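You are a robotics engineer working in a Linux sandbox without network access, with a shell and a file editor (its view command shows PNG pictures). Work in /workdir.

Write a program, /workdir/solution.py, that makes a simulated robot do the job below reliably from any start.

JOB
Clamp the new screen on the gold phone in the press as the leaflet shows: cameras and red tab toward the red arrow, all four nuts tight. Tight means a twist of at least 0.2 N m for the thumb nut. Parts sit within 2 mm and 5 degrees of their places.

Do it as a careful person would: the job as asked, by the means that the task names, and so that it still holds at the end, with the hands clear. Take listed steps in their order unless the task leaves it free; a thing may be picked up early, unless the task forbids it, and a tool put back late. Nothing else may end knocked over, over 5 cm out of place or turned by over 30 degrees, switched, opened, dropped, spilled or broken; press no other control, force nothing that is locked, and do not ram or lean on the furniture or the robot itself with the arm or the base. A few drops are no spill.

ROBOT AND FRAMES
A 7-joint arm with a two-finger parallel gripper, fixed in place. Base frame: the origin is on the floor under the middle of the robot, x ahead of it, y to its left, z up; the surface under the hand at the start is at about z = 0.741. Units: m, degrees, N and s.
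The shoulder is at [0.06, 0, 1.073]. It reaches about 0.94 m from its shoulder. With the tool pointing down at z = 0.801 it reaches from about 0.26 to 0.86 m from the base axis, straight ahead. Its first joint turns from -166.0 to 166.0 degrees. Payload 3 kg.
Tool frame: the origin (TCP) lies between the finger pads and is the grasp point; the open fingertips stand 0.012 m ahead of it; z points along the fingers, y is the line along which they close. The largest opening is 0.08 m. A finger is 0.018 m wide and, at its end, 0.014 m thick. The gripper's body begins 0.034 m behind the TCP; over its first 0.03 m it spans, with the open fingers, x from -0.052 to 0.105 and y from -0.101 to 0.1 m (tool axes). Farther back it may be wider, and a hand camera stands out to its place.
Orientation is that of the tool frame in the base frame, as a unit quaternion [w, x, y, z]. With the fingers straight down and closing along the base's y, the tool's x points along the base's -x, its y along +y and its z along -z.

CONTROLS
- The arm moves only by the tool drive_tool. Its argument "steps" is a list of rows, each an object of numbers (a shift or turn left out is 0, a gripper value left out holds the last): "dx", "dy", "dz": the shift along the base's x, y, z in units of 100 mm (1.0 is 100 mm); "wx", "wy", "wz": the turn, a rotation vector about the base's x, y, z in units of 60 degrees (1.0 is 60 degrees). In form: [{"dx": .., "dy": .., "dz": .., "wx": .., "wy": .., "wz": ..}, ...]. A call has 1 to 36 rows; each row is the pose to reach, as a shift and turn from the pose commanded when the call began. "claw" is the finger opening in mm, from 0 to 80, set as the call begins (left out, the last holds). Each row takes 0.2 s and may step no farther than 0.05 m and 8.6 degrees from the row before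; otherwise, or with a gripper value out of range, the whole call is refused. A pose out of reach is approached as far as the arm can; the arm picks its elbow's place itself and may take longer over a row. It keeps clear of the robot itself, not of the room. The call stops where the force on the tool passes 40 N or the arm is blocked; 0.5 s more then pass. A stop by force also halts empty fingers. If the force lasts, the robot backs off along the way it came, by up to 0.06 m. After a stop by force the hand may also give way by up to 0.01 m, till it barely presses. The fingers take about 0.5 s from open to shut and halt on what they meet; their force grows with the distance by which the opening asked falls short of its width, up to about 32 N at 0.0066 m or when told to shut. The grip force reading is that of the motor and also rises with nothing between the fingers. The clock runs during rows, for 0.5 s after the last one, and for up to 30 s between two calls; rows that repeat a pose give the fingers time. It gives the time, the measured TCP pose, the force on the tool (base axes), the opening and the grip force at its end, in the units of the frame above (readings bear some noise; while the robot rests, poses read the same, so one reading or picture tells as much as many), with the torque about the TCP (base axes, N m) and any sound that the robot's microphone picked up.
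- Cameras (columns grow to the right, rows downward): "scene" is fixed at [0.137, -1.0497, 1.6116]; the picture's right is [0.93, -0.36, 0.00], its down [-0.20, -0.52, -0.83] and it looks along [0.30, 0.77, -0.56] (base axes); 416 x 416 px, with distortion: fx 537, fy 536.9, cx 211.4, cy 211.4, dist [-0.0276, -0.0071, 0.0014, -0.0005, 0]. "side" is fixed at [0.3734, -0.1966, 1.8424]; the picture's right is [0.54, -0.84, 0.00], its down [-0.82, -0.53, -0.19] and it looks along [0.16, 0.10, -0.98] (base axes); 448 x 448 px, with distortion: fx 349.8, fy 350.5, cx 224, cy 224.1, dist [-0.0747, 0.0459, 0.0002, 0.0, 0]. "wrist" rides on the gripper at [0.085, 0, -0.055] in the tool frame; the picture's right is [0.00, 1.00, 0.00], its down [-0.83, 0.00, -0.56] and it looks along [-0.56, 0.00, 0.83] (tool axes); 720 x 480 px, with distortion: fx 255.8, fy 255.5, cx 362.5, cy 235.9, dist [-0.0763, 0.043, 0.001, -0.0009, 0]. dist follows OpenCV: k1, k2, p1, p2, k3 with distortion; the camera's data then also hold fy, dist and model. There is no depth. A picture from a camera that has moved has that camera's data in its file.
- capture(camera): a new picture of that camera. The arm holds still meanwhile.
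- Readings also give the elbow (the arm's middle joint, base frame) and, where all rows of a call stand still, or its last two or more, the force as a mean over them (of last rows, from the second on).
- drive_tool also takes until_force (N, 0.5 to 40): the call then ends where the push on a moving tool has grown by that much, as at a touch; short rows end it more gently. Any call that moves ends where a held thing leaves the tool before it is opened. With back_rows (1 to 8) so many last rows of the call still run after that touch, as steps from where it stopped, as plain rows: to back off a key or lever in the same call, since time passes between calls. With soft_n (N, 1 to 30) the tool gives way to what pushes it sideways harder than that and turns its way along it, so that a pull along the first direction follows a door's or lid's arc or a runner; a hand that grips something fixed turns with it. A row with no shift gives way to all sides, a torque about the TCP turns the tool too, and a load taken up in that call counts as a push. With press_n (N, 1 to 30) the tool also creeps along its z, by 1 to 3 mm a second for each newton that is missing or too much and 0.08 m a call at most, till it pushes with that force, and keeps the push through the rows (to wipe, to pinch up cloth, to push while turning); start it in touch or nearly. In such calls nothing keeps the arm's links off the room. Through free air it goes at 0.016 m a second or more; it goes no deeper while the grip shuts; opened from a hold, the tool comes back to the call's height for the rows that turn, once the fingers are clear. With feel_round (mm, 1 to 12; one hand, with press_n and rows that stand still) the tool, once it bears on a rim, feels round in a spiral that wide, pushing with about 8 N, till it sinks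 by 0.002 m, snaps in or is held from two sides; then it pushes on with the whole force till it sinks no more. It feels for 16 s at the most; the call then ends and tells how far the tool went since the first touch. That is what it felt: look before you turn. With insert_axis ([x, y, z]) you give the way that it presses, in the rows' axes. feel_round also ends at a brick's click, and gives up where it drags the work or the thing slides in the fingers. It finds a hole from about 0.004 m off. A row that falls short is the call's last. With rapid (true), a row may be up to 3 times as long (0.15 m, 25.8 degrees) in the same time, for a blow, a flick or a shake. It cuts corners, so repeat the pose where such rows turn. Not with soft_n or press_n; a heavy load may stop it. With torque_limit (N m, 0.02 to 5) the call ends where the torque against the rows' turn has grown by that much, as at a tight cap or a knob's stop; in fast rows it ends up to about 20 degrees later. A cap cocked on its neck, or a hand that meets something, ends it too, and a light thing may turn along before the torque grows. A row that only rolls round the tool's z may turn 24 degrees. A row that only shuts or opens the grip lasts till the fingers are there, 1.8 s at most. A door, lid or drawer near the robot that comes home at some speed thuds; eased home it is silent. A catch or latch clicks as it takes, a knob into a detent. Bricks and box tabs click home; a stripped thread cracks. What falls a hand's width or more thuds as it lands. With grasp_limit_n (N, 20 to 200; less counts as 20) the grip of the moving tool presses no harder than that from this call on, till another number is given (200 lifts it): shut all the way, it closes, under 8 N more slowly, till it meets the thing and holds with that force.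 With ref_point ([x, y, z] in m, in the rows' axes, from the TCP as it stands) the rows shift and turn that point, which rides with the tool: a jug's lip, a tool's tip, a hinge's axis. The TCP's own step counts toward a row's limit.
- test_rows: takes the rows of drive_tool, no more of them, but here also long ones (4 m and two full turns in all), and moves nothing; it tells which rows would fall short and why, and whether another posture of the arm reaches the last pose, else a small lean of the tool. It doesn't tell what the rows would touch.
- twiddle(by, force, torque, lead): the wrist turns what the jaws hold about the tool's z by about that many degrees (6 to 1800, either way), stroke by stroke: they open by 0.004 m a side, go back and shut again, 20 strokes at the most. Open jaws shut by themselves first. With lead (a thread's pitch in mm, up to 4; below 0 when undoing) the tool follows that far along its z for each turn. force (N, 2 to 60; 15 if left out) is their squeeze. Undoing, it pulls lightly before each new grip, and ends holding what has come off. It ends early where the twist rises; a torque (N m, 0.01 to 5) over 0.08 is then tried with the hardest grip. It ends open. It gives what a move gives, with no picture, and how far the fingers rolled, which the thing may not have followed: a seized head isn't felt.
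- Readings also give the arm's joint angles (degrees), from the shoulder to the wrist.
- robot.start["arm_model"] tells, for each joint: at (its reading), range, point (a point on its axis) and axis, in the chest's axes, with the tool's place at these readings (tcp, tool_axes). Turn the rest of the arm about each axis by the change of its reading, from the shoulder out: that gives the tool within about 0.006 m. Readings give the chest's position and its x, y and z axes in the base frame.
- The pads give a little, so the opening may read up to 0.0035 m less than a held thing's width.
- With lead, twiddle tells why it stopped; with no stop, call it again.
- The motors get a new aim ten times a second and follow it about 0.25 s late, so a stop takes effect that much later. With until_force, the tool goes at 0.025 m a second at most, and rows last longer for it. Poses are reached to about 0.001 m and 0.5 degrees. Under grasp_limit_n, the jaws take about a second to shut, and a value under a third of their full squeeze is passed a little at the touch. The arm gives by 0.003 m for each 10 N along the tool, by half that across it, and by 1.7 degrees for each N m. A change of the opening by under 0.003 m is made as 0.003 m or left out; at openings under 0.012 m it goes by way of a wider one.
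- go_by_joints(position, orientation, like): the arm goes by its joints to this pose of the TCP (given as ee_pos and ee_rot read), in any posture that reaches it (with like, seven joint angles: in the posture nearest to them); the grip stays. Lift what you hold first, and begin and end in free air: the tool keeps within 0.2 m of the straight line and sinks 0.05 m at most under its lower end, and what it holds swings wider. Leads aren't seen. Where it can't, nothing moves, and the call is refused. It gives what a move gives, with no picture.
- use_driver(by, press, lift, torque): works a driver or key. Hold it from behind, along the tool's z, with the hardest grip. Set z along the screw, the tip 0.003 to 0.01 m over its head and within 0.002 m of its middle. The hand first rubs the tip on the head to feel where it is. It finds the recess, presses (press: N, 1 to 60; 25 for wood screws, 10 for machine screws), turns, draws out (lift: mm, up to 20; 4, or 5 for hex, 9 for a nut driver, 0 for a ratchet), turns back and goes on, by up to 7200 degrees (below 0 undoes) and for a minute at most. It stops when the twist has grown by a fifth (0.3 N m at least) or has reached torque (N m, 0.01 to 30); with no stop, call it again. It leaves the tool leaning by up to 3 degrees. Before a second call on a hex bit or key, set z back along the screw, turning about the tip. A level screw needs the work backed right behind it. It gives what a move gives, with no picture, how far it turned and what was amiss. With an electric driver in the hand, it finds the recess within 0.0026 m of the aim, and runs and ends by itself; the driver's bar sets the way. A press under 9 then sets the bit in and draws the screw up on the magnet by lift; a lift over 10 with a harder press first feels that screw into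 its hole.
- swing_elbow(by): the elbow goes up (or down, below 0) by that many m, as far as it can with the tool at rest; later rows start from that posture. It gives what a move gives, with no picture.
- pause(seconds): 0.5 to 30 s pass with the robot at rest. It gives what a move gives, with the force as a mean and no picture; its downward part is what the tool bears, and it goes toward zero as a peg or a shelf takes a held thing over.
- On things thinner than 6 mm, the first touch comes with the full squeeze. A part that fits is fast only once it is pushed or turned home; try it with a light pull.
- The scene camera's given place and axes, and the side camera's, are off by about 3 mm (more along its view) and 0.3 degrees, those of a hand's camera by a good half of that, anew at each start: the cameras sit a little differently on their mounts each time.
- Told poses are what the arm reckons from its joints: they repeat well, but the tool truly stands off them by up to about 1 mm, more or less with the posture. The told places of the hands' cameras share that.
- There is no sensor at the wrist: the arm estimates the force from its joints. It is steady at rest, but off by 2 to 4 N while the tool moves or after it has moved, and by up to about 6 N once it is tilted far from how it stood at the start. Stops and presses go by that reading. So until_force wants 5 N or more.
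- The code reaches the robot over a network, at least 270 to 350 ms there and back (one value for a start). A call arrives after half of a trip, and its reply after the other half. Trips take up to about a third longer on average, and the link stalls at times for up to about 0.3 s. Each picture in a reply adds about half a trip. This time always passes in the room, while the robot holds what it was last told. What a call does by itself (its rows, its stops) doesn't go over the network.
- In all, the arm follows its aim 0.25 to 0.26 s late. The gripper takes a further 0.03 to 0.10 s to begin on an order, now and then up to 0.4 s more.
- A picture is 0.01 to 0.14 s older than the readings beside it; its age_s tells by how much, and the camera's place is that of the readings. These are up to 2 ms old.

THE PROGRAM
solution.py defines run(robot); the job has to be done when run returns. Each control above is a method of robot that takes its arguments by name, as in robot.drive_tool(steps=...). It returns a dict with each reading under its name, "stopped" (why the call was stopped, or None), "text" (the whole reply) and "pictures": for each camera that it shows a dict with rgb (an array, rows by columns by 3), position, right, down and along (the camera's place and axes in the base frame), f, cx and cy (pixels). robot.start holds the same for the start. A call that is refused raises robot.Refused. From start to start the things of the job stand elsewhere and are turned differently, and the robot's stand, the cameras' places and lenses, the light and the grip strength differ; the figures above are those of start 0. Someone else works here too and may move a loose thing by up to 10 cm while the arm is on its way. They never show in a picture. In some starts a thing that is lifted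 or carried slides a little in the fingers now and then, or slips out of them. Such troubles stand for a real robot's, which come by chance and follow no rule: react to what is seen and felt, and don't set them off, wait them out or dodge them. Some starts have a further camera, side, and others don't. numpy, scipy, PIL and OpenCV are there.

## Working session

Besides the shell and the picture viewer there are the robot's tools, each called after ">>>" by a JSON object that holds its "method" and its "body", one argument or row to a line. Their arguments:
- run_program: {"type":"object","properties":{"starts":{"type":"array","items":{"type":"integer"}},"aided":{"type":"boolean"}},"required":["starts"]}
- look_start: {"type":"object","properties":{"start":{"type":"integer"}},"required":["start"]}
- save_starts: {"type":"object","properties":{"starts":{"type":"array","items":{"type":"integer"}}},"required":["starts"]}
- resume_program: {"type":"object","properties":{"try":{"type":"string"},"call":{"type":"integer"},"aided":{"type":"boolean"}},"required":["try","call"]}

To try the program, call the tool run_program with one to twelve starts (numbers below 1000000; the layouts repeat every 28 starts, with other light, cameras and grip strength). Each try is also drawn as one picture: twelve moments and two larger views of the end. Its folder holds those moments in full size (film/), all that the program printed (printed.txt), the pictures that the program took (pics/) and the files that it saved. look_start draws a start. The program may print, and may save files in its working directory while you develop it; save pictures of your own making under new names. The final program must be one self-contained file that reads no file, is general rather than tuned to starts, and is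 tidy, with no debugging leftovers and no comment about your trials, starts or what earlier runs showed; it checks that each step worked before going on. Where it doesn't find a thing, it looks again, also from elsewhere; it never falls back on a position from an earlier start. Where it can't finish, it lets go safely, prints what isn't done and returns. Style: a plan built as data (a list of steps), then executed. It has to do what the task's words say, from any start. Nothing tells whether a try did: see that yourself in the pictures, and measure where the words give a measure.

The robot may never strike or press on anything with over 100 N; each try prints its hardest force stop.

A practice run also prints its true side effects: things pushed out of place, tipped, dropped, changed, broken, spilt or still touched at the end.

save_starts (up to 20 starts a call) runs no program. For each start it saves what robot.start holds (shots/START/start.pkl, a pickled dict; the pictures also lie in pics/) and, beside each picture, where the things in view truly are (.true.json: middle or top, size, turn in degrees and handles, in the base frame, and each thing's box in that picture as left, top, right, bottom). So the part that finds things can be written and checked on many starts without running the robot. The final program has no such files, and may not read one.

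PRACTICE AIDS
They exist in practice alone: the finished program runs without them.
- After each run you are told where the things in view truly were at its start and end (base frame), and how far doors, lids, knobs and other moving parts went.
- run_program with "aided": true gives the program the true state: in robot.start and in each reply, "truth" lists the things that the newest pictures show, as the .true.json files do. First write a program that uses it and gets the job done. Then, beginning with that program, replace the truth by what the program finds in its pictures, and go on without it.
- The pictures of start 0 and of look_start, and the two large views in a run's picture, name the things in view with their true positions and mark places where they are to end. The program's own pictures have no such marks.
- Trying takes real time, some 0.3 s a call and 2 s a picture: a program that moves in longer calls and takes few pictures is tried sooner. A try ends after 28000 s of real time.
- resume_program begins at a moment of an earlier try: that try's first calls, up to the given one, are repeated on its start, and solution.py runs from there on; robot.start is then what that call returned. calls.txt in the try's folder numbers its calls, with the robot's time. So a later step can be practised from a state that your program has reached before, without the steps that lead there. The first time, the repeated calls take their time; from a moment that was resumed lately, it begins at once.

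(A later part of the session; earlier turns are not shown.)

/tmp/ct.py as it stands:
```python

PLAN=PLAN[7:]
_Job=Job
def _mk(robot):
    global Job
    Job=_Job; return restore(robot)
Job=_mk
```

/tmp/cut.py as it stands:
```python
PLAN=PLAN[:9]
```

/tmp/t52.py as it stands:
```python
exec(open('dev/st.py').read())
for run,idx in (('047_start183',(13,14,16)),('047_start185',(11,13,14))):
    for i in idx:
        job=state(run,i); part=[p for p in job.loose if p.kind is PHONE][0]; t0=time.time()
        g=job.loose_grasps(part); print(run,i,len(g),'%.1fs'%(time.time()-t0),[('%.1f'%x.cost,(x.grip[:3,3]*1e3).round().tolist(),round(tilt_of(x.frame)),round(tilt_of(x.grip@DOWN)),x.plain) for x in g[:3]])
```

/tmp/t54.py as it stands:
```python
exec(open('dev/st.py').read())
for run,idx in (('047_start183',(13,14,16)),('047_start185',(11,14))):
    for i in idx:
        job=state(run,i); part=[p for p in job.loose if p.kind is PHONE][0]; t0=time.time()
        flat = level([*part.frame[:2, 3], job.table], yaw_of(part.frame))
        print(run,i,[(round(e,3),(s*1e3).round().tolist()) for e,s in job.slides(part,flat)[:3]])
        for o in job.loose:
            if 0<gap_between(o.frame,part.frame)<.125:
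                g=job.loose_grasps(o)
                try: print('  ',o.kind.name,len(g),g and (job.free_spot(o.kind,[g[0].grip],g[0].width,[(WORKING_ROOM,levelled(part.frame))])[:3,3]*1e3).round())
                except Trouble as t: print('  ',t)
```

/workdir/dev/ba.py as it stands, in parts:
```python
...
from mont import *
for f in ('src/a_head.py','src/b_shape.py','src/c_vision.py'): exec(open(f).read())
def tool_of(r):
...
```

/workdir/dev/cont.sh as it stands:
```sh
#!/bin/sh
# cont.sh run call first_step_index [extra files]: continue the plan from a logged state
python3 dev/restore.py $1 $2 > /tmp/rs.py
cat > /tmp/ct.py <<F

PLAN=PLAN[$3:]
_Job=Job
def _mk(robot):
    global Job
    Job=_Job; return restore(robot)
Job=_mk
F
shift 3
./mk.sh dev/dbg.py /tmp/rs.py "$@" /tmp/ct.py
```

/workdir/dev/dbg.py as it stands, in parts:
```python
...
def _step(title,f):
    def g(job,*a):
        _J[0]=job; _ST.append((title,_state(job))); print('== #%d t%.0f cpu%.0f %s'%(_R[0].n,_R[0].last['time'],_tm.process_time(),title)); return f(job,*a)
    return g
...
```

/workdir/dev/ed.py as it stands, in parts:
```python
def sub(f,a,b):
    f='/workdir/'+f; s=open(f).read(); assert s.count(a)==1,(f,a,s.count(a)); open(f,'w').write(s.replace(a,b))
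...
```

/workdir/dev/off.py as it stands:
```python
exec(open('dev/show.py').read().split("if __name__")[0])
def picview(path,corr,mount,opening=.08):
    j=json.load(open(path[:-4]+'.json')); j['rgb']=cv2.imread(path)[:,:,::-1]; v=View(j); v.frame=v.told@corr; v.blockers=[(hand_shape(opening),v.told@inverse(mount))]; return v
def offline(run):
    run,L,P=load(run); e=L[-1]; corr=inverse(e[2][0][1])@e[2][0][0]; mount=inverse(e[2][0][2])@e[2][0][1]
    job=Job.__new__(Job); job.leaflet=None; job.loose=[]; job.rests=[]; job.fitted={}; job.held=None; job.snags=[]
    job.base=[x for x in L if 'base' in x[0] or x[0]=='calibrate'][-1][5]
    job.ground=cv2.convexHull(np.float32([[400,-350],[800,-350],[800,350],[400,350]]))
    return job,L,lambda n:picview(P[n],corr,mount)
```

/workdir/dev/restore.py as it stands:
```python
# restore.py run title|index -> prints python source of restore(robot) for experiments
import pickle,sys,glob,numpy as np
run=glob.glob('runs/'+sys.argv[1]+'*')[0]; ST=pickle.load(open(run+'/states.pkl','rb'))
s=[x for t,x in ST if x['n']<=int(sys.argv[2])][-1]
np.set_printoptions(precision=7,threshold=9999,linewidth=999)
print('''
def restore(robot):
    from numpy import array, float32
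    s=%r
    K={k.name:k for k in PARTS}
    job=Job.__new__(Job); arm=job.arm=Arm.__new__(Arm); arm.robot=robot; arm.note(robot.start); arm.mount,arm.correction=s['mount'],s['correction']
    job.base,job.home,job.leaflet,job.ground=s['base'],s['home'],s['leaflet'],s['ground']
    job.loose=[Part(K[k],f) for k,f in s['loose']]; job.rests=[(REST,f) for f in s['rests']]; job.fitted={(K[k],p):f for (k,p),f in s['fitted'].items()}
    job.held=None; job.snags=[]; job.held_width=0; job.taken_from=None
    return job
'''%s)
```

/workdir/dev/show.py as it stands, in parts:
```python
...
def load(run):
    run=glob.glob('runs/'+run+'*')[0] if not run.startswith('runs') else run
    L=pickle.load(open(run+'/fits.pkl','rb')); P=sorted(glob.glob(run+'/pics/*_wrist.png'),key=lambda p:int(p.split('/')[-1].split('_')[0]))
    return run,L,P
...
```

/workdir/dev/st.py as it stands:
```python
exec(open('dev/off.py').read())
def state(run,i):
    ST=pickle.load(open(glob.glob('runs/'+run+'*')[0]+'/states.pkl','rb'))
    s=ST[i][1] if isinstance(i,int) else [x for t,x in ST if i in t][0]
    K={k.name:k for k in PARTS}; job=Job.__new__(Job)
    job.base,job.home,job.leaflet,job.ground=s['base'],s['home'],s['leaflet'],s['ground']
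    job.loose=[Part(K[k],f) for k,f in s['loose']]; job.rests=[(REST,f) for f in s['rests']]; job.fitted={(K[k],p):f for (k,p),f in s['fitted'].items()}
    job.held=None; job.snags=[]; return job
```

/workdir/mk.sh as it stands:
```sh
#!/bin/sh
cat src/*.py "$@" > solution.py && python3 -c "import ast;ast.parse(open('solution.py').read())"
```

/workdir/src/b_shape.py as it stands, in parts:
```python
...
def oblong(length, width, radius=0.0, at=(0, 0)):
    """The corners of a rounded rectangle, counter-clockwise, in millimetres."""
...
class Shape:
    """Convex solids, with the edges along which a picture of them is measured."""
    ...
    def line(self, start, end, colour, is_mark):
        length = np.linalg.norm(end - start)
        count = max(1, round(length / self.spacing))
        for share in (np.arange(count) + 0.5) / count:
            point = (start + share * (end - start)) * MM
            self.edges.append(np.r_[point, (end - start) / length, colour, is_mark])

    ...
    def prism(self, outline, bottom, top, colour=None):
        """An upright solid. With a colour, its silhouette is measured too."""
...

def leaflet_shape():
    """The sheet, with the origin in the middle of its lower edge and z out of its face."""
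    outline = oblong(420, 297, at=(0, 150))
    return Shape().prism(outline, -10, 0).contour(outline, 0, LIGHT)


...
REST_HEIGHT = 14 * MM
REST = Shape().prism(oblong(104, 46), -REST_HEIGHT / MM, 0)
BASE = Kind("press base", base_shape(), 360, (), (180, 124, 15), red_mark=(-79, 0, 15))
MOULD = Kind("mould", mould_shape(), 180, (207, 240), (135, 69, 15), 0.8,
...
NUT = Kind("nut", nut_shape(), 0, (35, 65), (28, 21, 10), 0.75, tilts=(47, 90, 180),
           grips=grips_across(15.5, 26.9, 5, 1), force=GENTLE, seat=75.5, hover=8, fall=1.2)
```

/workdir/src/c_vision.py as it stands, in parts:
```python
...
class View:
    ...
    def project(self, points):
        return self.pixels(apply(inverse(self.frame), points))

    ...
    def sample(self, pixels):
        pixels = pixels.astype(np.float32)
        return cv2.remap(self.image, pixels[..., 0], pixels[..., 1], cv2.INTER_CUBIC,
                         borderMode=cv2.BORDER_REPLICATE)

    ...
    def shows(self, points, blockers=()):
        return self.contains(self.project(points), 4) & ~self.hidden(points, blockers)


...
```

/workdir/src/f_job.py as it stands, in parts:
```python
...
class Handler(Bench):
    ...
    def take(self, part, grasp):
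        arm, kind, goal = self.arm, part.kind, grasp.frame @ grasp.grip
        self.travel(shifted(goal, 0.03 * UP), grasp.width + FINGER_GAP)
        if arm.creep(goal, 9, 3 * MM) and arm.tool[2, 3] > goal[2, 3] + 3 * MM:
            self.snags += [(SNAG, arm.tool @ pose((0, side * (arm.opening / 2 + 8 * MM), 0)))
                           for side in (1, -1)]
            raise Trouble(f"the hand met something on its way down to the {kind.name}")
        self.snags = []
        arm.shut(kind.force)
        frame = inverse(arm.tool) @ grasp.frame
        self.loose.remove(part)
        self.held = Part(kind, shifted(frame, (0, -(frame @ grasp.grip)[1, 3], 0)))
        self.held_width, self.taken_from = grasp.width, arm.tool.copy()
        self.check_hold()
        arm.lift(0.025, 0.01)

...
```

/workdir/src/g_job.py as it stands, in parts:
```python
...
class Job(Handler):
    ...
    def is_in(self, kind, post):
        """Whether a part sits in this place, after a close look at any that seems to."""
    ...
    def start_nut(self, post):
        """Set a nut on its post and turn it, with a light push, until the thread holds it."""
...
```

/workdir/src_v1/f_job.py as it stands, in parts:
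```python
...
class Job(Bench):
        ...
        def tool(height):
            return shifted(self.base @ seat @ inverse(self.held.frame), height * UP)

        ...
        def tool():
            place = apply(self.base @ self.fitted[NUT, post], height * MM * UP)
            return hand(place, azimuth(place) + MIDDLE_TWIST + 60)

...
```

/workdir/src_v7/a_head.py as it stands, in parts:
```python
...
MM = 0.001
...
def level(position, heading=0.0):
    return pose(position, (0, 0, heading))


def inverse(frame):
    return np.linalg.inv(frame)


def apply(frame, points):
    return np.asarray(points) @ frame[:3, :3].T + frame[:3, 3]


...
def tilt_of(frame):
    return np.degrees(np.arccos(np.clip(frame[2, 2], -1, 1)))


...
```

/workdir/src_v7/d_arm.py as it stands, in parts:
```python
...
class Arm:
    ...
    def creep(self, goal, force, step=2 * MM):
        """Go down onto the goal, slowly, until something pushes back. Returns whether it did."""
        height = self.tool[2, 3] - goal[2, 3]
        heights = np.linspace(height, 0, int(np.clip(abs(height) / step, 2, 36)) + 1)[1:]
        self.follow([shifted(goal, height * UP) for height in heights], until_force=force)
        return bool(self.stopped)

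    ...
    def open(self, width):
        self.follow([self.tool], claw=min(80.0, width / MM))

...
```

```bash
cd /workdir && grep -v "^      #.*measure_base" runs/050_start185/debug.txt | cut -c1-165 | head -90
```

```text
== #0 t331 cpu1 lay the phone in the mould, cameras toward the arrow
      #6 p2 measure 0.88 n320 d[-1.3, -0.4, 2.9] r[-3.6, 0.4, -0.4]
    seen [555.3, -230.8, 740.4] y-91.2 t0.0 []
      #10 p4 measure 0.73 n137 d[0.6, 0.3, 1.6] r[-0.8, -1.2, 0.0]
    seen [604.6, -149.6, 740.4] y30.7 t0.0 []
    took buffer cost 0.8 grip [0.0, 0.0, 15.5] tilt 0 twist 1 r 0.565 op 16.2
      #19 drive_tool t383 z755.3 F[-1.5, 0.0, 1.9] op16.2 | stopped in row 11: the force on the tool changed by as much as was asked; t 
Dragged phone [555.3, -230.8, 740.4] y-91.2 t0.0
      #26 p6 measure 0.89 n331 d[0.4, -1.9, 3.2] r[-3.7, 0.4, -0.2]
    seen [553.8, -231.2, 743.6] y-91.4 t0.0 []
      #30 p8 measure 0.95 n318 d[-0.1, -1.3, 1.5] r[-0.2, 0.6, -0.9]
    seen [645.9, -246.5, 755.2] y-138.1 t0.0 []
    took screen cost 1.2 grip [0.0, 0.0, 11.0] tilt 0 twist 20 r 0.636 op 57.0
      #38 drive_tool t422 z752.6 F[-1.1, 0.1, -0.9] op57.0 | stopped in row 11: the force on the tool changed by as much as was asked; t 
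Dragged phone [553.8, -231.2, 743.6] y-91.4 t0.0
      #46 p10 measure 0.85 n338 d[-0.2, -0.1, -0.1] r[-3.7, 0.4, 0.0]
    seen [554.2, -231.1, 743.5] y-91.3 t0.0 []
      #50 drive_tool t446 z765.2 F[-1.4, -0.6, 1.2] op0.0 | stopped in row 11: the force on the tool changed by as much as was asked; t 
      #51 drive_tool t451 z763.6 F[-0.9, -2.1, -1.7] op0.0 | stopped in row 22: the force on the tool passed its limit at 40 N (the read 
Dragged phone [583.7, -84.0, 740.4] y-91.3 t0.0
      #56 p12 measure 0.15 n90 d[-0.3, -3.3, 0.8] r[2.8, -0.7, -0.1]
      #60 p14 measure 0.86 n321 d[0.0, -0.0, 1.8] r[-1.1, 0.3, -0.8]
    seen [579.5, -166.2, 740.4] y-84.5 t0.0 []
      #63 drive_tool t482 z757.1 F[0.1, 0.6, -0.4] op72.6 | stopped in row 9: the force on the tool changed by as much as was asked; th 
Trouble with the step 'lay the phone in the mould, cameras toward the arrow': the hand met something on its way down to the phone.
    base [538.7, -408.1, 740.4] y45.1 t0.0 short -74.3
    parts [('buffer', '[422.4, -357.8, 740.4] y155.9 t0.0'), ('nut', '[363.5, -401.1, 740.4] y147.1 t0.0')]
== #81 t514 cpu100 lay the phone in the mould, cameras toward the arrow
      #85 p24 measure 0.89 n331 d[-2.3, -1.2, 1.8] r[-1.1, 0.3, -0.4]
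    seen [579.4, -166.2, 740.4] y-84.5 t0.0 []
      #88 drive_tool t563 z763.6 F[0.0, -2.4, -0.1] op0.0 | stopped in row 11: the force on the tool changed by as much as was asked; t 
      #89 drive_tool t565 z763.5 F[1.0, 0.0, -0.6] op10.0 | stopped in row 7: the force on the tool passed its limit at 40 N (the readi 
Dragged phone [600.2, -120.7, 740.4] y-84.5 t0.0
      #93 swing_elbow t574 z815.9 F[-1.3, 0.2, -1.0] op72.5 |   0 None [11.9, -108.1]
      #95 p26 measure 0.18 n103 d[-0.7, 0.1, 0.0] r[1.9, -3.3, -0.7]
      #99 p28 measure 0.77 n454 d[-0.5, -1.2, 1.4] r[-0.6, 0.9, 0.2]
    seen [602.6, -152.1, 740.4] y-59.0 t0.0 []
      #102 drive_tool t601 z754.5 F[-0.6, -1.8, 0.2] op72.4 | stopped in row 10: the force on the tool changed by as much as was asked; t 
Trouble with the step 'lay the phone in the mould, cameras toward the arrow': the hand met something on its way down to the phone.
    base [538.7, -408.5, 740.4] y45.1 t0.0 short -74.1
    missing buffer 1 views 6 False cpu168
    missing nut 1 views 6 False cpu177
    missing buffer 0 views 6 True cpu230
    missing nut 1 views 6 True cpu275
    parts [('pad', '[357.2, -634.7, 740.4] y31.5 t0.0'), ('nut', '[363.4, -400.7, 740.4] y139.4 t0.0')]
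== #132 t679 cpu297 lay the phone in the mould, cameras toward the arrow
      #136 p44 measure 0.86 n523 d[1.0, 1.3, 0.4] r[-0.2, 0.2, 0.1]
    seen [603.2, -152.0, 740.4] y-59.0 t0.0 []
      #138 drive_tool t712 z754.5 F[-0.3, -1.7, 2.6] op72.1 | stopped in row 10: the force on the tool changed by as much as was asked; t 
Trouble with the step 'lay the phone in the mould, cameras toward the arrow': the hand met something on its way down to the phone.
    base [538.7, -408.2, 740.4] y45.1 t0.0 short -74.1
    missing nut 1 views 6 False cpu353
    missing nut 1 views 6 True cpu398
      #159 swing_elbow t775 z1040.5 F[1.3, -1.2, -0.9] op80.0 |   0 None [33.5, -0.2]
    parts [('pad', '[357.2, -634.7, 740.4] y31.7 t0.0'), ('screen', '[358.0, -293.8, 740.4] y-164.3 t0.0'), ('buffer', '[422.2, -357.2, 740.4] y163.8 t0.0')]
== #169 t791 cpu424 lay the phone in the mould, cameras toward the arrow
      #173 p60 measure 0.65 n375 d[0.6, 1.5, 0.9] r[-0.3, 0.4, 0.9]
    seen [603.1, -151.7, 740.4] y-58.5 t0.0 []
      #175 drive_tool t833 z754.4 F[1.2, 0.2, 0.5] op71.9 | stopped in row 10: the force on the tool changed by as much as was asked; t 
Trouble with the step 'lay the phone in the mould, cameras toward the arrow': the hand met something on its way down to the phone.
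    base [538.9, -408.3, 740.4] y45.1 t0.0 short -73.9
      #182 swing_elbow t845 z900.5 F[2.2, -1.7, -1.0] op80.0 |   0 None [34.7, -65.3]
      #185 swing_elbow t851 z1000.4 F[-0.1, 0.6, 0.0] op80.0 |   0 None [27.6, -12.7]
    missing nut 1 views 6 False cpu486
    missing nut 1 views 6 True cpu531
      #196 swing_elbow t897 z1000.9 F[0.5, -0.5, -1.1] op80.0 |   0 None [30.2, 6.8]
      #199 swing_elbow t901 z1039.9 F[0.3, -0.7, -0.8] op80.0 |   0 None [37.3, -0.6]
    parts [('pad', '[356.6, -633.5, 740.4] y31.1 t0.0'), ('screen', '[357.6, -294.1, 740.4] y-164.1 t0.0'), ('nut', '[447.8, -527.0, 740.4] y152.4 t0.0')]
== #209 t917 cpu550 lay the phone in the mould, cameras toward the arrow
      #213 p76 measure 0.94 n334 d[0.3, 2.3, 1.5] r[-0.0, 0.3, -0.0]
    seen [604.4, -150.3, 740.5] y-59.8 t0.0 []
    took phone cost 8.9 grip [11.0, 0.0, 12.9] tilt 32 twist -89 r 0.573 op 57.4
      #221 drive_tool t964 z756.0 F[-0.4, -0.4, 0.9] op57.4 | stopped in row 11: the force on the tool changed by as much as was asked; t 
      #227 p78 measure 0.69 n403 d[-0.9, -0.9, -1.1] r[0.2, -0.4, 0.3]
    seen [420.7, -150.3, 739.3] y67.9 t0.0 []
      #229 drive_tool t981 z752.8 F[-0.1, -0.8, -0.9] op72.4 | stopped in row 9: the force on the tool passed its limit at 40 N (the readi 
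Trouble with the step 'lay the phone in the mould, cameras toward the arrow': the hand met something on its way down to the phone.
Not done: lay the phone in the mould, cameras toward the arrow; lay the screen on the phone, red tab toward the arrow.
```

View /workdir/runs/050_start185/film.png

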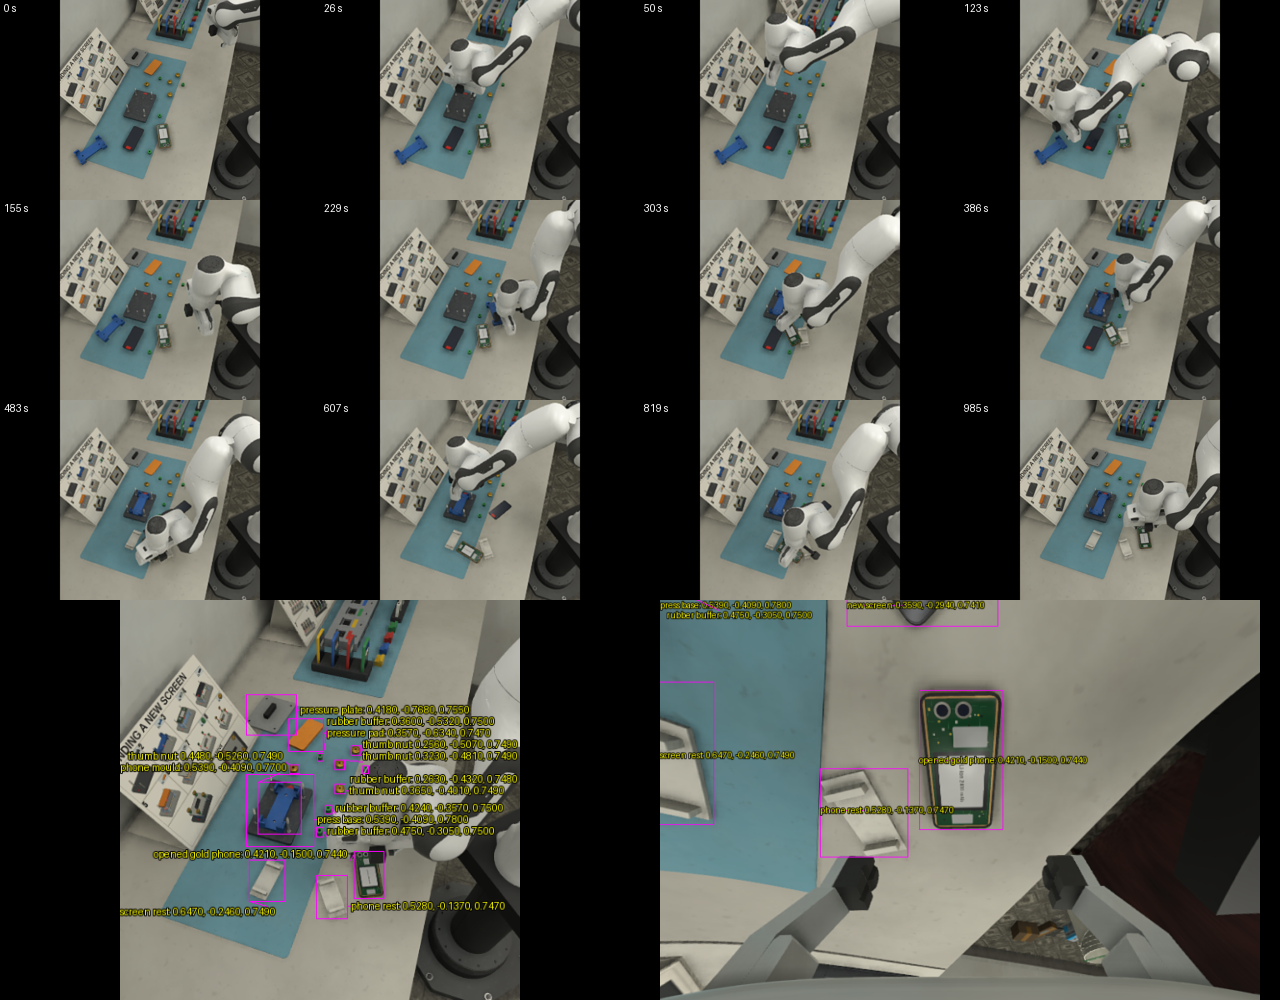

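```bash
cd /workdir && python3 - <<'E'
import json,glob
for f in glob.glob('shots/*/pics/*scene.true.json')[:40]:
    j=json.load(open(f)); L=j if isinstance(j,list) else j.get('things',j)
    r=[t for t in L if 'rest' in t['name']]
    if r: print(r); break
E
cat > /tmp/t55.py <<'E'
exec(open('dev/st.py').read())
ST=pickle.load(open('runs/050_start185/states.pkl','rb')); _,L,P=load('050_start185'); s=ST[-1][1]
rest=level([.647,-.246,.7404],-140); tiles=[]
V=[(k,picview(P[k],s['correction'],s['mount'])) for k in range(10,len(P)) if k in P] if isinstance(P,dict) else [(k,picview(P[k],s['correction'],s['mount'])) for k in range(10,len(P))]
c=apply(rest,np.c_[oblong(110,50)*MM,np.zeros(4)])
V=[(k,v) for k,v in V if v.shows(c).all()]; V.sort(key=lambda x:np.linalg.norm(x[1].frame[:2,3]-rest[:2,3])+.5*x[1].frame[2,3])
g=np.stack(np.meshgrid(np.arange(-70,70,.25),np.arange(-40,40,.25)),-1)*MM
for k,v in V[:3]:
    row=[]
    for h in (.002,.014):
        pts=apply(rest,np.c_[g.reshape(-1,2),np.full(g[...,0].size,h)]); im=np.clip(v.sample(v.project(pts).reshape(*g.shape[:2],2)),0,255).astype(np.uint8)[:,:,::-1].copy()
        for x in range(-60,61,10): cv2.line(im,(int((x+70)*4),0),(int((x+70)*4),12),(0,0,255),1); cv2.line(im,(int((x+70)*4),155),(int((x+70)*4),165),(0,0,255),1)
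        for y in range(-30,31,10): cv2.line(im,(275,int((y+40)*4)),(285,int((y+40)*4)),(0,0,255),1)
        row.append(im)
    tiles.append(np.hstack(row)); print(k,(apply(inverse(rest),v.frame[:3,3])*1e3).round())
cv2.imwrite('view/rest.png',np.vstack(tiles))
E
python3 /tmp/t55.py
```

```text
[{'name': 'phone rest', 'centre': [0.48, 0.291, 0.749], 'size': [0.1, 0.044, 0.014], 'yaw': -115.0, 'tilt': 0, 'foot_top_z': [0.742, 0.756], 'box': [126, 223, 143, 227]}, {'name': 'screen rest', 'centre': [0.595, 0.274, 0.749], 'size': [0.1, 0.044, 0.014], 'yaw': -90.0, 'tilt': 0, 'foot_top_z': [0.742, 0.756], 'box': [150, 196, 186, 211]}]
25 [ 50.   9. 127.]
10 [144. -87. 113.]
70 [ 59.  17. 355.]
```

View /workdir/view/rest.png

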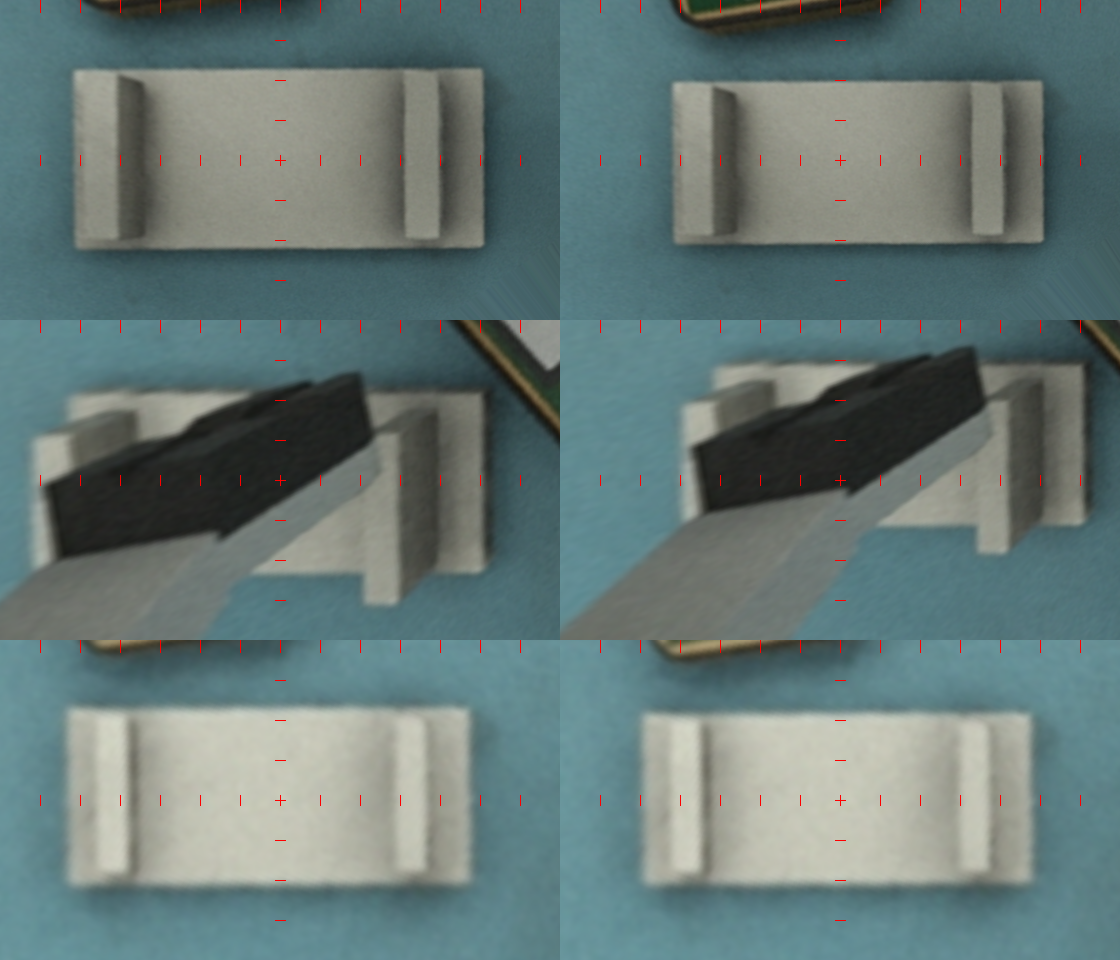

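```bash
cd /workdir && cat > /tmp/e6.py <<'E'
exec(open('dev/ed.py').read())
sub('src/b_shape.py','''REST = Shape().prism(oblong(104, 46), -REST_HEIGHT / MM, 0)
''','''REST = rest_shape()
''')
sub('src/b_shape.py','''def leaflet_shape():''','''def rest_shape():
    """A thin plate with two bars, with the origin at the height of their tops."""
    shape = Shape().prism(oblong(104, 46), -14, -10)
    for x in (-36, 36):
        shape.prism(oblong(12, 42, at=(x, 0)), -14, 0)
    return shape


def leaflet_shape():''')
sub('src/f_job.py','''        if arm.creep(goal, 9, 3 * MM) and arm.tool[2, 3] > goal[2, 3] + 3 * MM:
''','''        slack = min(kind.patch[2], 6) * MM
        if arm.creep(goal, 9, 3 * MM) and arm.tool[2, 3] > goal[2, 3] + slack:
''')
E
python3 /tmp/e6.py; awk 'length>100' src/*.py; ./mk.sh; python3 /tmp/t52.py; python3 /tmp/t54.py
```

```text
047_start183 13 21 0.9s [('4.0', [-33.0, 0.0, 10.0], 9, 0, np.False_), ('4.4', [-44.0, 0.0, 10.0], 9, 0, np.False_), ('4.8', [-33.0, 0.0, 11.0], 9, 8, np.False_)]
047_start183 14 20 0.9s [('4.0', [-33.0, 0.0, 10.0], 8, 0, np.False_), ('4.4', [-44.0, 0.0, 10.0], 8, 0, np.False_), ('5.3', [-33.0, 0.0, 11.0], 8, 8, np.False_)]
047_start183 16 20 0.9s [('4.0', [-33.0, 0.0, 10.0], 7, 0, np.False_), ('4.4', [-44.0, 0.0, 10.0], 7, 0, np.False_), ('5.3', [-33.0, 0.0, 11.0], 7, 8, np.False_)]
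047_start185 11 39 1.2s [('4.1', [-33.0, 0.0, 10.0], 0, 0, np.False_), ('5.0', [-44.0, 0.0, 10.0], 0, 0, np.False_), ('5.5', [-33.0, 0.0, 11.0], 0, 8, np.False_)]
047_start185 13 4 0.9s [('11.0', [33.0, 0.0, 13.0], 0, 24, np.False_), ('12.2', [33.0, 0.0, 13.0], 0, 24, np.False_), ('12.3', [33.0, 0.0, 13.0], 0, 32, np.False_)]
047_start185 14 57 1.2s [('3.2', [-22.0, 0.0, 10.0], 0, 0, np.True_), ('3.6', [-33.0, 0.0, 10.0], 0, 0, np.False_), ('4.5', [-22.0, 0.0, 11.0], 0, 8, np.True_)]
047_start183 13 []
   buffer 259 [447. 438. 742.]
047_start183 14 []
   buffer 258 [447. 438. 742.]
047_start183 16 []
   buffer 251 [447. 439. 742.]
047_start185 11 []
   screen 65 [ 381. -315.  740.]
   buffer 286 [ 424. -357.  740.]
   buffer 350 [ 424. -357.  740.]
047_start185 14 [(np.float64(0.145), [38.0, 140.0, 0.0]), (np.float64(0.15), [39.0, 145.0, 0.0]), (np.float64(0.155), [40.0, 150.0, 0.0])]
   buffer 533 [ 424. -357.  740.]
   buffer 249 [ 424. -357.  740.]
   screen 65 [ 381. -315.  740.]
```

```bash
cd /workdir && echo 'PLAN=PLAN[:8]' > /tmp/cut.py; dev/cont.sh 047_start183 208 7 /tmp/cut.py
```

```text
(no output)
```

>>> {"method": "resume_program", "body": {
  "try": "047_start183",
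  "call": 208
}}

```text
start 183: the program ran to its end; ended at 505 s after 40 calls; force stops 0; side effects: none; picture: runs/051_start183/film.png
truly, at the start (base frame, m): press base middle [0.504, 0.598, 0.78], turned -45.0 degrees; phone mould middle [0.33, 0.822, 0.755], turned 121.0 degrees; opened gold phone middle [0.29, 0.573, 0.76], turned -36.0 degrees; new screen middle [0.288, 0.709, 0.757], turned -54.0 degrees; pressure pad middle [0.548, 0.269, 0.747], turned 150.0 degrees; pressure plate middle [0.7, 0.432, 0.755], turned -135.0 degrees; rubber buffer middle [0.395, 0.418, 0.75], turned 55.0 degrees; rubber buffer middle [0.509, 0.453, 0.75], turned -18.0 degrees; rubber buffer middle [0.446, 0.755, 0.75], turned 87.0 degrees; rubber buffer middle [0.547, 0.158, 0.748], turned -176.0 degrees; thumb nut middle [0.756, 0.265, 0.747], turned 155.0 degrees; thumb nut middle [0.546, 0.393, 0.749], turned -40.0 degrees; thumb nut middle [0.239, 0.494, 0.747], turned -16.0 degrees; thumb nut middle [0.603, 0.503, 0.749], turned 42.0 degrees; phone rest middle [0.29, 0.573, 0.749], turned -36.0 degrees
truly, at the end (base frame, m): press base middle [0.504, 0.581, 0.78], turned -45.0 degrees; phone mould middle [0.504, 0.581, 0.77], turned 135.0 degrees; opened gold phone middle [0.505, 0.581, 0.771], turned -45.0 degrees; new screen middle [0.288, 0.709, 0.757], turned -54.0 degrees; pressure pad middle [0.548, 0.269, 0.747], turned 150.0 degrees; pressure plate middle [0.7, 0.432, 0.755], turned -135.0 degrees; rubber buffer middle [0.395, 0.418, 0.75], turned 55.0 degrees; rubber buffer middle [0.51, 0.453, 0.75], turned -19.0 degrees; rubber buffer middle [0.426, 0.491, 0.75], turned 60.0 degrees; rubber buffer middle [0.547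, 0.158, 0.748], turned -176.0 degrees; thumb nut middle [0.756, 0.265, 0.747], turned 155.0 degrees; thumb nut middle [0.546, 0.393, 0.749], turned -40.0 degrees; thumb nut middle [0.239, 0.494, 0.747], turned -16.0 degrees; thumb nut middle [0.603, 0.503, 0.749], turned 42.0 degrees; leaflet middle [0.642, 0.763, 0.873], turned -45.0 degrees; phone rest middle [0.29, 0.573, 0.749], turned -36.0 degrees
The screen is clamped on the phone, and all four nuts are tight. | last: == #0 t436 cpu1 lay the phone in the mould, cameras toward the arrow  grip 26.3
```

```bash
cd /workdir && grep -v "^      #.*measure_base" runs/051_start183/debug.txt | cut -c1-150 | head -20; dev/cont.sh 047_start185 146 7 /tmp/cut.py
```

```text
== #0 t436 cpu1 lay the phone in the mould, cameras toward the arrow
      #1 swing_elbow t438 z1001.5 F[1.1, -1.4, 0.4] op79.4 |   0 None [33.9, 8.0]
      #6 p2 measure 0.95 n445 d[-0.4, -0.4, 0.5] r[-2.9, 0.6, 0.2]
    seen [355.9, 577.0, 749.0] y-47.6 t14.6 []
      #10 drive_tool t455 z761.2 F[1.3, -2.1, 1.3] op72.4 | stopped in row 9: the force on the tool changed by as much as was asked; th 
    took phone cost 4.0 grip [-33.0, 0.0, 10.0] tilt 0 twist 22 r 0.662 op 57.5
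      #14 swing_elbow t461 z817.4 F[0.4, -1.4, -0.2] op57.5 |   0 None [15.5, -62.2]
      #17 drive_tool t468 z757.6 F[0.6, -0.7, 0.2] op57.5 | stopped in row 10: the force on the tool changed by as much as was asked; t 
      #23 p4 measure 0.91 n534 d[-0.1, -0.4, -1.1] r[1.0, 1.0, 0.6]
    seen [318.1, 422.8, 740.5] y-90.9 t0.0 []
    took phone cost 1.2 grip [0.0, 0.0, 10.0] tilt 0 twist -14 r 0.496 op 57.5
      #32 p5 measure_held 0.91 n235 d[0.0, 0.1, 0.8] r[0.9, 1.1, 0.1]
      #34 p6 measure_held 0.91 n235 d[0.0, 0.0, 0.0] r[0.1, -0.0, -0.0]
      #36 drive_tool t500 z778.5 F[0.5, -1.6, 0.7] op57.5 | stopped in row 12: the force on the tool changed by as much as was asked; t 
      #37 p7 measure_held 0.89 n203 d[0.1, -0.0, 0.1] r[-0.1, 0.1, 0.0]
      offset 0.3 over 0.3 turn 0.4
      #40 p8 put_in 0.94 n250 d[-0.0, 0.2, -0.5] r[0.1, 0.2, -0.3]
      offset 0.3 over -0.5 turn 0.3
      offset 0.3 over -0.5 turn 0.3
The screen is clamped on the phone, and all four nuts are tight.
```

>>> {"method": "resume_program", "body": {
  "try": "047_start185",
  "call": 146
}}

```text
start 185: the program ran to its end; ended at 410 s after 40 calls; force stops 0; side effects: none; picture: runs/052_start185/film.png
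truly, at the start (base frame, m): press base middle [0.539, -0.409, 0.78], turned 45.0 degrees; phone mould middle [0.845, -0.284, 0.755], turned -166.0 degrees; opened gold phone middle [0.511, -0.192, 0.759], turned -109.0 degrees; new screen middle [0.645, -0.246, 0.757], turned -140.0 degrees; pressure pad middle [0.357, -0.634, 0.747], turned 32.0 degrees; pressure plate middle [0.418, -0.768, 0.755], turned 38.0 degrees; rubber buffer middle [0.263, -0.432, 0.748], turned 2.0 degrees; rubber buffer middle [0.605, -0.151, 0.75], turned -135.0 degrees; rubber buffer middle [0.475, -0.305, 0.75], turned 8.0 degrees; rubber buffer middle [0.36, -0.532, 0.75], turned -99.0 degrees; thumb nut middle [0.323, -0.481, 0.749], turned 48.0 degrees; thumb nut middle [0.365, -0.401, 0.749], turned -64.0 degrees; thumb nut middle [0.448, -0.526, 0.749], turned 10.0 degrees; thumb nut middle [0.256, -0.507, 0.749], turned -4.0 degrees
truly, at the end (base frame, m): press base middle [0.539, -0.409, 0.78], turned 45.0 degrees; phone mould middle [0.539, -0.409, 0.77], turned -135.0 degrees; opened gold phone middle [0.54, -0.409, 0.771], turned 45.0 degrees; new screen middle [0.645, -0.248, 0.757], turned -138.0 degrees; pressure pad middle [0.357, -0.634, 0.747], turned 32.0 degrees; pressure plate middle [0.418, -0.768, 0.755], turned 38.0 degrees; rubber buffer middle [0.263, -0.432, 0.748], turned 2.0 degrees; rubber buffer middle [0.605, -0.151, 0.75], turned -135.0 degrees; rubber buffer middle [0.475, -0.305, 0.75], turned 8.0 degrees; rubber buffer middle [0.36, -0.532, 0.75], turned -99.0 degrees; thumb nut middle [0.323, -0.481, 0.749], turned 48.0 degrees; thumb nut middle [0.365, -0.401, 0.749], turned -64.0 degrees; thumb nut middle [0.448, -0.526, 0.749], turned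 10.0 degrees; thumb nut middle [0.256, -0.507, 0.749], turned -4.0 degrees; screen rest middle [0.645, -0.246, 0.749], turned -140.0 degrees; phone rest middle [0.511, -0.194, 0.748], turned -108.0 degrees
The screen is clamped on the phone, and all four nuts are tight. | last: == #0 t331 cpu0 lay the phone in the mould, cameras toward the arrow  grip 35.3
```

```bash
cd /workdir && grep -v "^      #.*measure_base" runs/052_start185/debug.txt | cut -c1-150 | head -20
```

```text
== #0 t331 cpu0 lay the phone in the mould, cameras toward the arrow
      #6 p2 measure 0.87 n335 d[-1.4, -0.6, 2.9] r[-4.0, 0.3, -0.5]
    seen [555.2, -230.8, 740.4] y-91.3 t0.0 []
    took phone cost 4.1 grip [-33.0, 0.0, 10.0] tilt 0 twist 65 r 0.534 op 57.4
      #15 drive_tool t362 z756.3 F[-1.8, 0.0, -0.9] op57.4 | stopped in row 10: the force on the tool changed by as much as was asked; t 
      #22 p4 measure 0.84 n492 d[0.6, -0.5, -0.1] r[1.5, -0.4, -1.2]
    seen [401.3, -292.5, 740.3] y-101.7 t0.0 []
      #26 drive_tool t385 z754.1 F[-1.9, 0.7, 0.9] op72.2 | stopped in row 9: the force on the tool changed by as much as was asked; th 
    took phone cost 2.5 grip [0.0, 0.0, 10.0] tilt 0 twist -106 r 0.450 op 57.4
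      #32 p5 measure_held 0.85 n228 d[0.4, 0.1, -0.2] r[1.3, -0.8, 0.1]
      #34 p6 measure_held 0.87 n233 d[-0.1, 0.0, 0.1] r[0.2, 0.0, 0.0]
      #36 drive_tool t405 z779.8 F[0.1, -1.0, -0.3] op57.4 | stopped in row 14: the force on the tool changed by as much as was asked; t 
      #37 p7 measure_held 0.83 n207 d[-0.1, -0.0, 0.1] r[-0.1, -0.3, -0.0]
      offset 1.0 over 0.3 turn 0.3
      #40 p8 put_in 0.85 n228 d[-0.1, -0.6, 0.1] r[0.2, -0.2, -0.0]
      offset 0.7 over 0.1 turn 0.3
      offset 0.7 over 0.1 turn 0.3
The screen is clamped on the phone, and all four nuts are tight.
```

```bash
cd /workdir && python3 - <<'E'
exec(open('dev/ed.py').read())
sub('src/f_job.py','''        slack = min(kind.patch[2], 6) * MM
        if arm.creep(goal, 9, 3 * MM) and arm.tool[2, 3] > goal[2, 3] + slack:
''','''        if arm.creep(goal, 9, 3 * MM) and arm.tool[2, 3] > goal[2, 3] + 6 * MM:
''')
E
cat > /tmp/t56.py <<'E'
exec(open('dev/st.py').read())
ST=pickle.load(open('runs/047_start182/states.pkl','rb'))
for i,(t,s) in enumerate(ST):
    if i>len(ST)-22: print(i,t[:20],s['n'],[(k,(f[:3,3]*1e3).round().tolist(),round(tilt_of(f))) for k,f in s['loose']],[k for k in s['fitted'] if k[0]=='nut'])
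E
python3 /tmp/t56.py; cat runs/047_start182/printed.txt | cut -c1-120 | tail -14
```

```text
23 put a buffer on post 478 [('buffer', [378.0, 261.0, 741.0], 0), ('buffer', [321.0, 559.0, 741.0], 0), ('buffer', [414.0, 466.0, 741.0], 0), ('buffer', [288.0, 669.0, 741.0], 0), ('nut', [397.0, 374.0, 741.0], 0), ('nut', [485.0, 387.0, 741.0], 0), ('nut', [366.0, 512.0, 741.0], 0), ('nut', [251.0, 601.0, 741.0], 0)] []
24 trouble 491 [('buffer', [378.0, 261.0, 741.0], 0), ('buffer', [321.0, 559.0, 741.0], 0), ('buffer', [414.0, 466.0, 741.0], 0), ('nut', [397.0, 374.0, 741.0], 0), ('nut', [485.0, 387.0, 741.0], 0), ('nut', [366.0, 512.0, 741.0], 0), ('nut', [251.0, 601.0, 741.0], 0)] []
25 put a buffer on post 509 [('buffer', [321.0, 559.0, 741.0], 0), ('buffer', [377.0, 261.0, 741.0], 0), ('buffer', [415.0, 466.0, 741.0], 0), ('nut', [366.0, 512.0, 741.0], 0), ('nut', [397.0, 373.0, 741.0], 0), ('nut', [251.0, 600.0, 741.0], 0), ('nut', [485.0, 386.0, 741.0], 0), ('buffer', [521.0, 595.0, 796.0], 0)] []
26 put a buffer on post 529 [('buffer', [321.0, 559.0, 741.0], 0), ('buffer', [415.0, 466.0, 741.0], 0), ('nut', [366.0, 512.0, 741.0], 0), ('nut', [397.0, 373.0, 741.0], 0), ('nut', [251.0, 600.0, 741.0], 0), ('nut', [485.0, 386.0, 741.0], 0), ('buffer', [521.0, 595.0, 796.0], 0)] []
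27 put a buffer on post 550 [('buffer', [321.0, 559.0, 741.0], 0), ('nut', [366.0, 512.0, 741.0], 0), ('nut', [397.0, 373.0, 741.0], 0), ('nut', [251.0, 600.0, 741.0], 0), ('nut', [485.0, 386.0, 741.0], 0), ('buffer', [521.0, 595.0, 796.0], 0)] []
28 trouble 564 [('nut', [366.0, 512.0, 741.0], 0), ('nut', [397.0, 373.0, 741.0], 0), ('nut', [251.0, 600.0, 741.0], 0), ('nut', [485.0, 386.0, 741.0], 0), ('buffer', [521.0, 595.0, 796.0], 0)] []
29 put a buffer on post 582 [('nut', [366.0, 512.0, 741.0], 0), ('nut', [250.0, 600.0, 741.0], 0), ('nut', [397.0, 373.0, 741.0], 0), ('nut', [485.0, 386.0, 741.0], 0), ('buffer', [475.0, 645.0, 795.0], 0), ('buffer', [521.0, 595.0, 795.0], 0)] []
30 put a buffer on post 603 [('nut', [366.0, 512.0, 741.0], 0), ('nut', [250.0, 600.0, 741.0], 0), ('nut', [397.0, 373.0, 741.0], 0), ('nut', [485.0, 386.0, 741.0], 0), ('buffer', [521.0, 595.0, 795.0], 0)] []
31 start nut 0 623 [('nut', [366.0, 512.0, 741.0], 0), ('nut', [250.0, 600.0, 741.0], 0), ('nut', [397.0, 373.0, 741.0], 0), ('nut', [485.0, 386.0, 741.0], 0)] []
32 trouble 637 [('nut', [366.0, 512.0, 741.0], 0), ('nut', [397.0, 373.0, 741.0], 0), ('nut', [485.0, 386.0, 741.0], 0)] []
33 start nut 0 679 [('nut', [397.0, 373.0, 741.0], 0), ('nut', [366.0, 512.0, 741.0], 0), ('nut', [485.0, 386.0, 741.0], 0)] []
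34 start nut 1 704 [('nut', [397.0, 373.0, 741.0], 0), ('nut', [366.0, 512.0, 741.0], 0)] [('nut', 0)]
35 start nut 2 729 [('nut', [366.0, 512.0, 741.0], 0)] [('nut', 0), ('nut', 1)]
36 trouble 744 [] [('nut', 0), ('nut', 1)]
37 start nut 2 786 [] [('nut', 0), ('nut', 1)]
38 trouble 786 [] [('nut', 0), ('nut', 1)]
39 start nut 2 831 [('nut', [462.0, 596.0, 819.0], 151)] [('nut', 0), ('nut', 1)]
40 trouble 842 [('nut', [544.0, 575.0, 796.0], 0)] [('nut', 0), ('nut', 1)]
41 start nut 2 885 [] [('nut', 0), ('nut', 1)]
42 trouble 885 [] [('nut', 0), ('nut', 1)]
43 start nut 2 928 [] [('nut', 0), ('nut', 1)]
Trouble with the step 'lay the phone in the mould, cameras toward the arrow': the hand met something on its way down to 
Dropped screen row 3 of 12 at [-208.0, -39.0, 109.0]
Dragged screen [325.9, 738.4, 741.0] y-51.6 t0.0
Dropped pad row 1 of 12 at [186.0, -105.0, 109.0]
Dropped plate row 2 of 7 at [101.0, 27.0, 119.0]
Dropped buffer row 10 of 11 at [56.0, 45.0, 111.0]
Dropped buffer row 7 of 7 at [-56.0, 45.0, 111.0]
Dropped nut row 12 of 12 at [55.0, 45.0, 112.0]
Dropped nut row 12 of 19 at [-51.0, -15.0, 125.0]
Trouble with the step 'start nut 2': the nut is nowhere to be seen.
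Trouble with the step 'start nut 2': the nut is not where it was.
Trouble with the step 'start nut 2': the nut is nowhere to be seen.
Trouble with the step 'start nut 2': the nut is nowhere to be seen.
Not done: start nut 2; start nut 3; take the hand away. | last: == #928 t2369 cpu4288 start nut 2  grip 31.7
```

```bash
cd /workdir && cat > /tmp/cut.py <<'E'

_CAP=7000
def _start(job,post):
    if not job.is_in(NUT,post): job.start_nut(post)
PLAN=PLAN[:15]+[('start nut %d'%p,_step('start nut %d'%p,_start),p) for p in range(4)]+PLAN[-1:]
E
dev/cont.sh 047_start182 744 17 /tmp/cut.py
```

```text
(no output)
```

>>> {"method": "resume_program", "body": {
  "try": "047_start182",
  "call": 744
}}

```text
start 182: the program ran to its end; ended at 2199 s after 219 calls; force stops 1, the hardest at 40 N; side effects: none; picture: runs/053_start182/film.png
truly, at the start (base frame, m): press base middle [0.502, 0.632, 0.78], turned -49.0 degrees; phone mould middle [0.354, 0.796, 0.755], turned -42.0 degrees; opened gold phone middle [0.186, 0.682, 0.76], turned -43.0 degrees; new screen middle [0.234, 0.761, 0.757], turned -53.0 degrees; pressure pad middle [0.541, 0.334, 0.747], turned 40.0 degrees; pressure plate middle [0.646, 0.469, 0.755], turned -48.0 degrees; rubber buffer middle [0.286, 0.669, 0.75], turned -62.0 degrees; rubber buffer middle [0.377, 0.6, 0.75], turned -56.0 degrees; rubber buffer middle [0.321, 0.559, 0.75], turned 122.0 degrees; rubber buffer middle [0.376, 0.261, 0.748], turned -178.0 degrees; thumb nut middle [0.365, 0.512, 0.749], turned -124.0 degrees; thumb nut middle [0.484, 0.387, 0.749], turned -54.0 degrees; thumb nut middle [0.396, 0.373, 0.747], turned 72.0 degrees; thumb nut middle [0.25, 0.601, 0.749], turned -112.0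 degrees; phone rest middle [0.186, 0.682, 0.749], turned -43.0 degrees
truly, at the end (base frame, m): press base middle [0.497, 0.582, 0.78], turned -49.0 degrees; phone mould middle [0.497, 0.582, 0.77], turned -49.0 degrees; opened gold phone middle [0.497, 0.582, 0.771], turned -49.0 degrees; new screen middle [0.498, 0.582, 0.776], turned -49.0 degrees; pressure pad middle [0.498, 0.582, 0.783], turned 131.0 degrees; pressure plate middle [0.498, 0.582, 0.801], turned -49.0 degrees; rubber buffer middle [0.5, 0.51, 0.804], turned -17.0 degrees; rubber buffer middle [0.427, 0.595, 0.804], turned -36.0 degrees; rubber buffer middle [0.495, 0.654, 0.804], turned 175.0 degrees; rubber buffer middle [0.568, 0.569, 0.804], turned 179.0 degrees; thumb nut middle [0.456, 0.653, 0.77], turned -137.0 degrees; thumb nut middle [0.568, 0.57, 0.824], turned -179.0 degrees; thumb nut middle [0.426, 0.595, 0.824], turned -37.0 degrees; thumb nut middle [0.494, 0.654, 0.824], turned 122.0 degrees; leaflet middle [0.608, 0.804, 0.873], turned -45.0 degrees; screen rest middle [0.233, 0.761, 0.749], turned -54.0 degrees
Trouble with the step 'start nut 2': the nut is nowhere to be seen.
Trouble with the step 'start nut 2': the nut does not go onto its seat.
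Dragged nut [434.6, 692.0, 741.0] y-157.8 t0.0
Trouble with the step 'start nut 3': the arm does not reach a pose.
Trouble with the step 'start nut 3': the arm does not reach a pose.
Trouble with the step 'start nut 3': the hand cannot get at the nut.
Trouble with the step 'start nut 3': the nut is not where it was.
Trouble with the step 'start nut 3': the nut is not where it was.
Not done: start nut 3; take the hand away. | last: == #210 t2181 cpu241 start nut 3  grip 31.0
```

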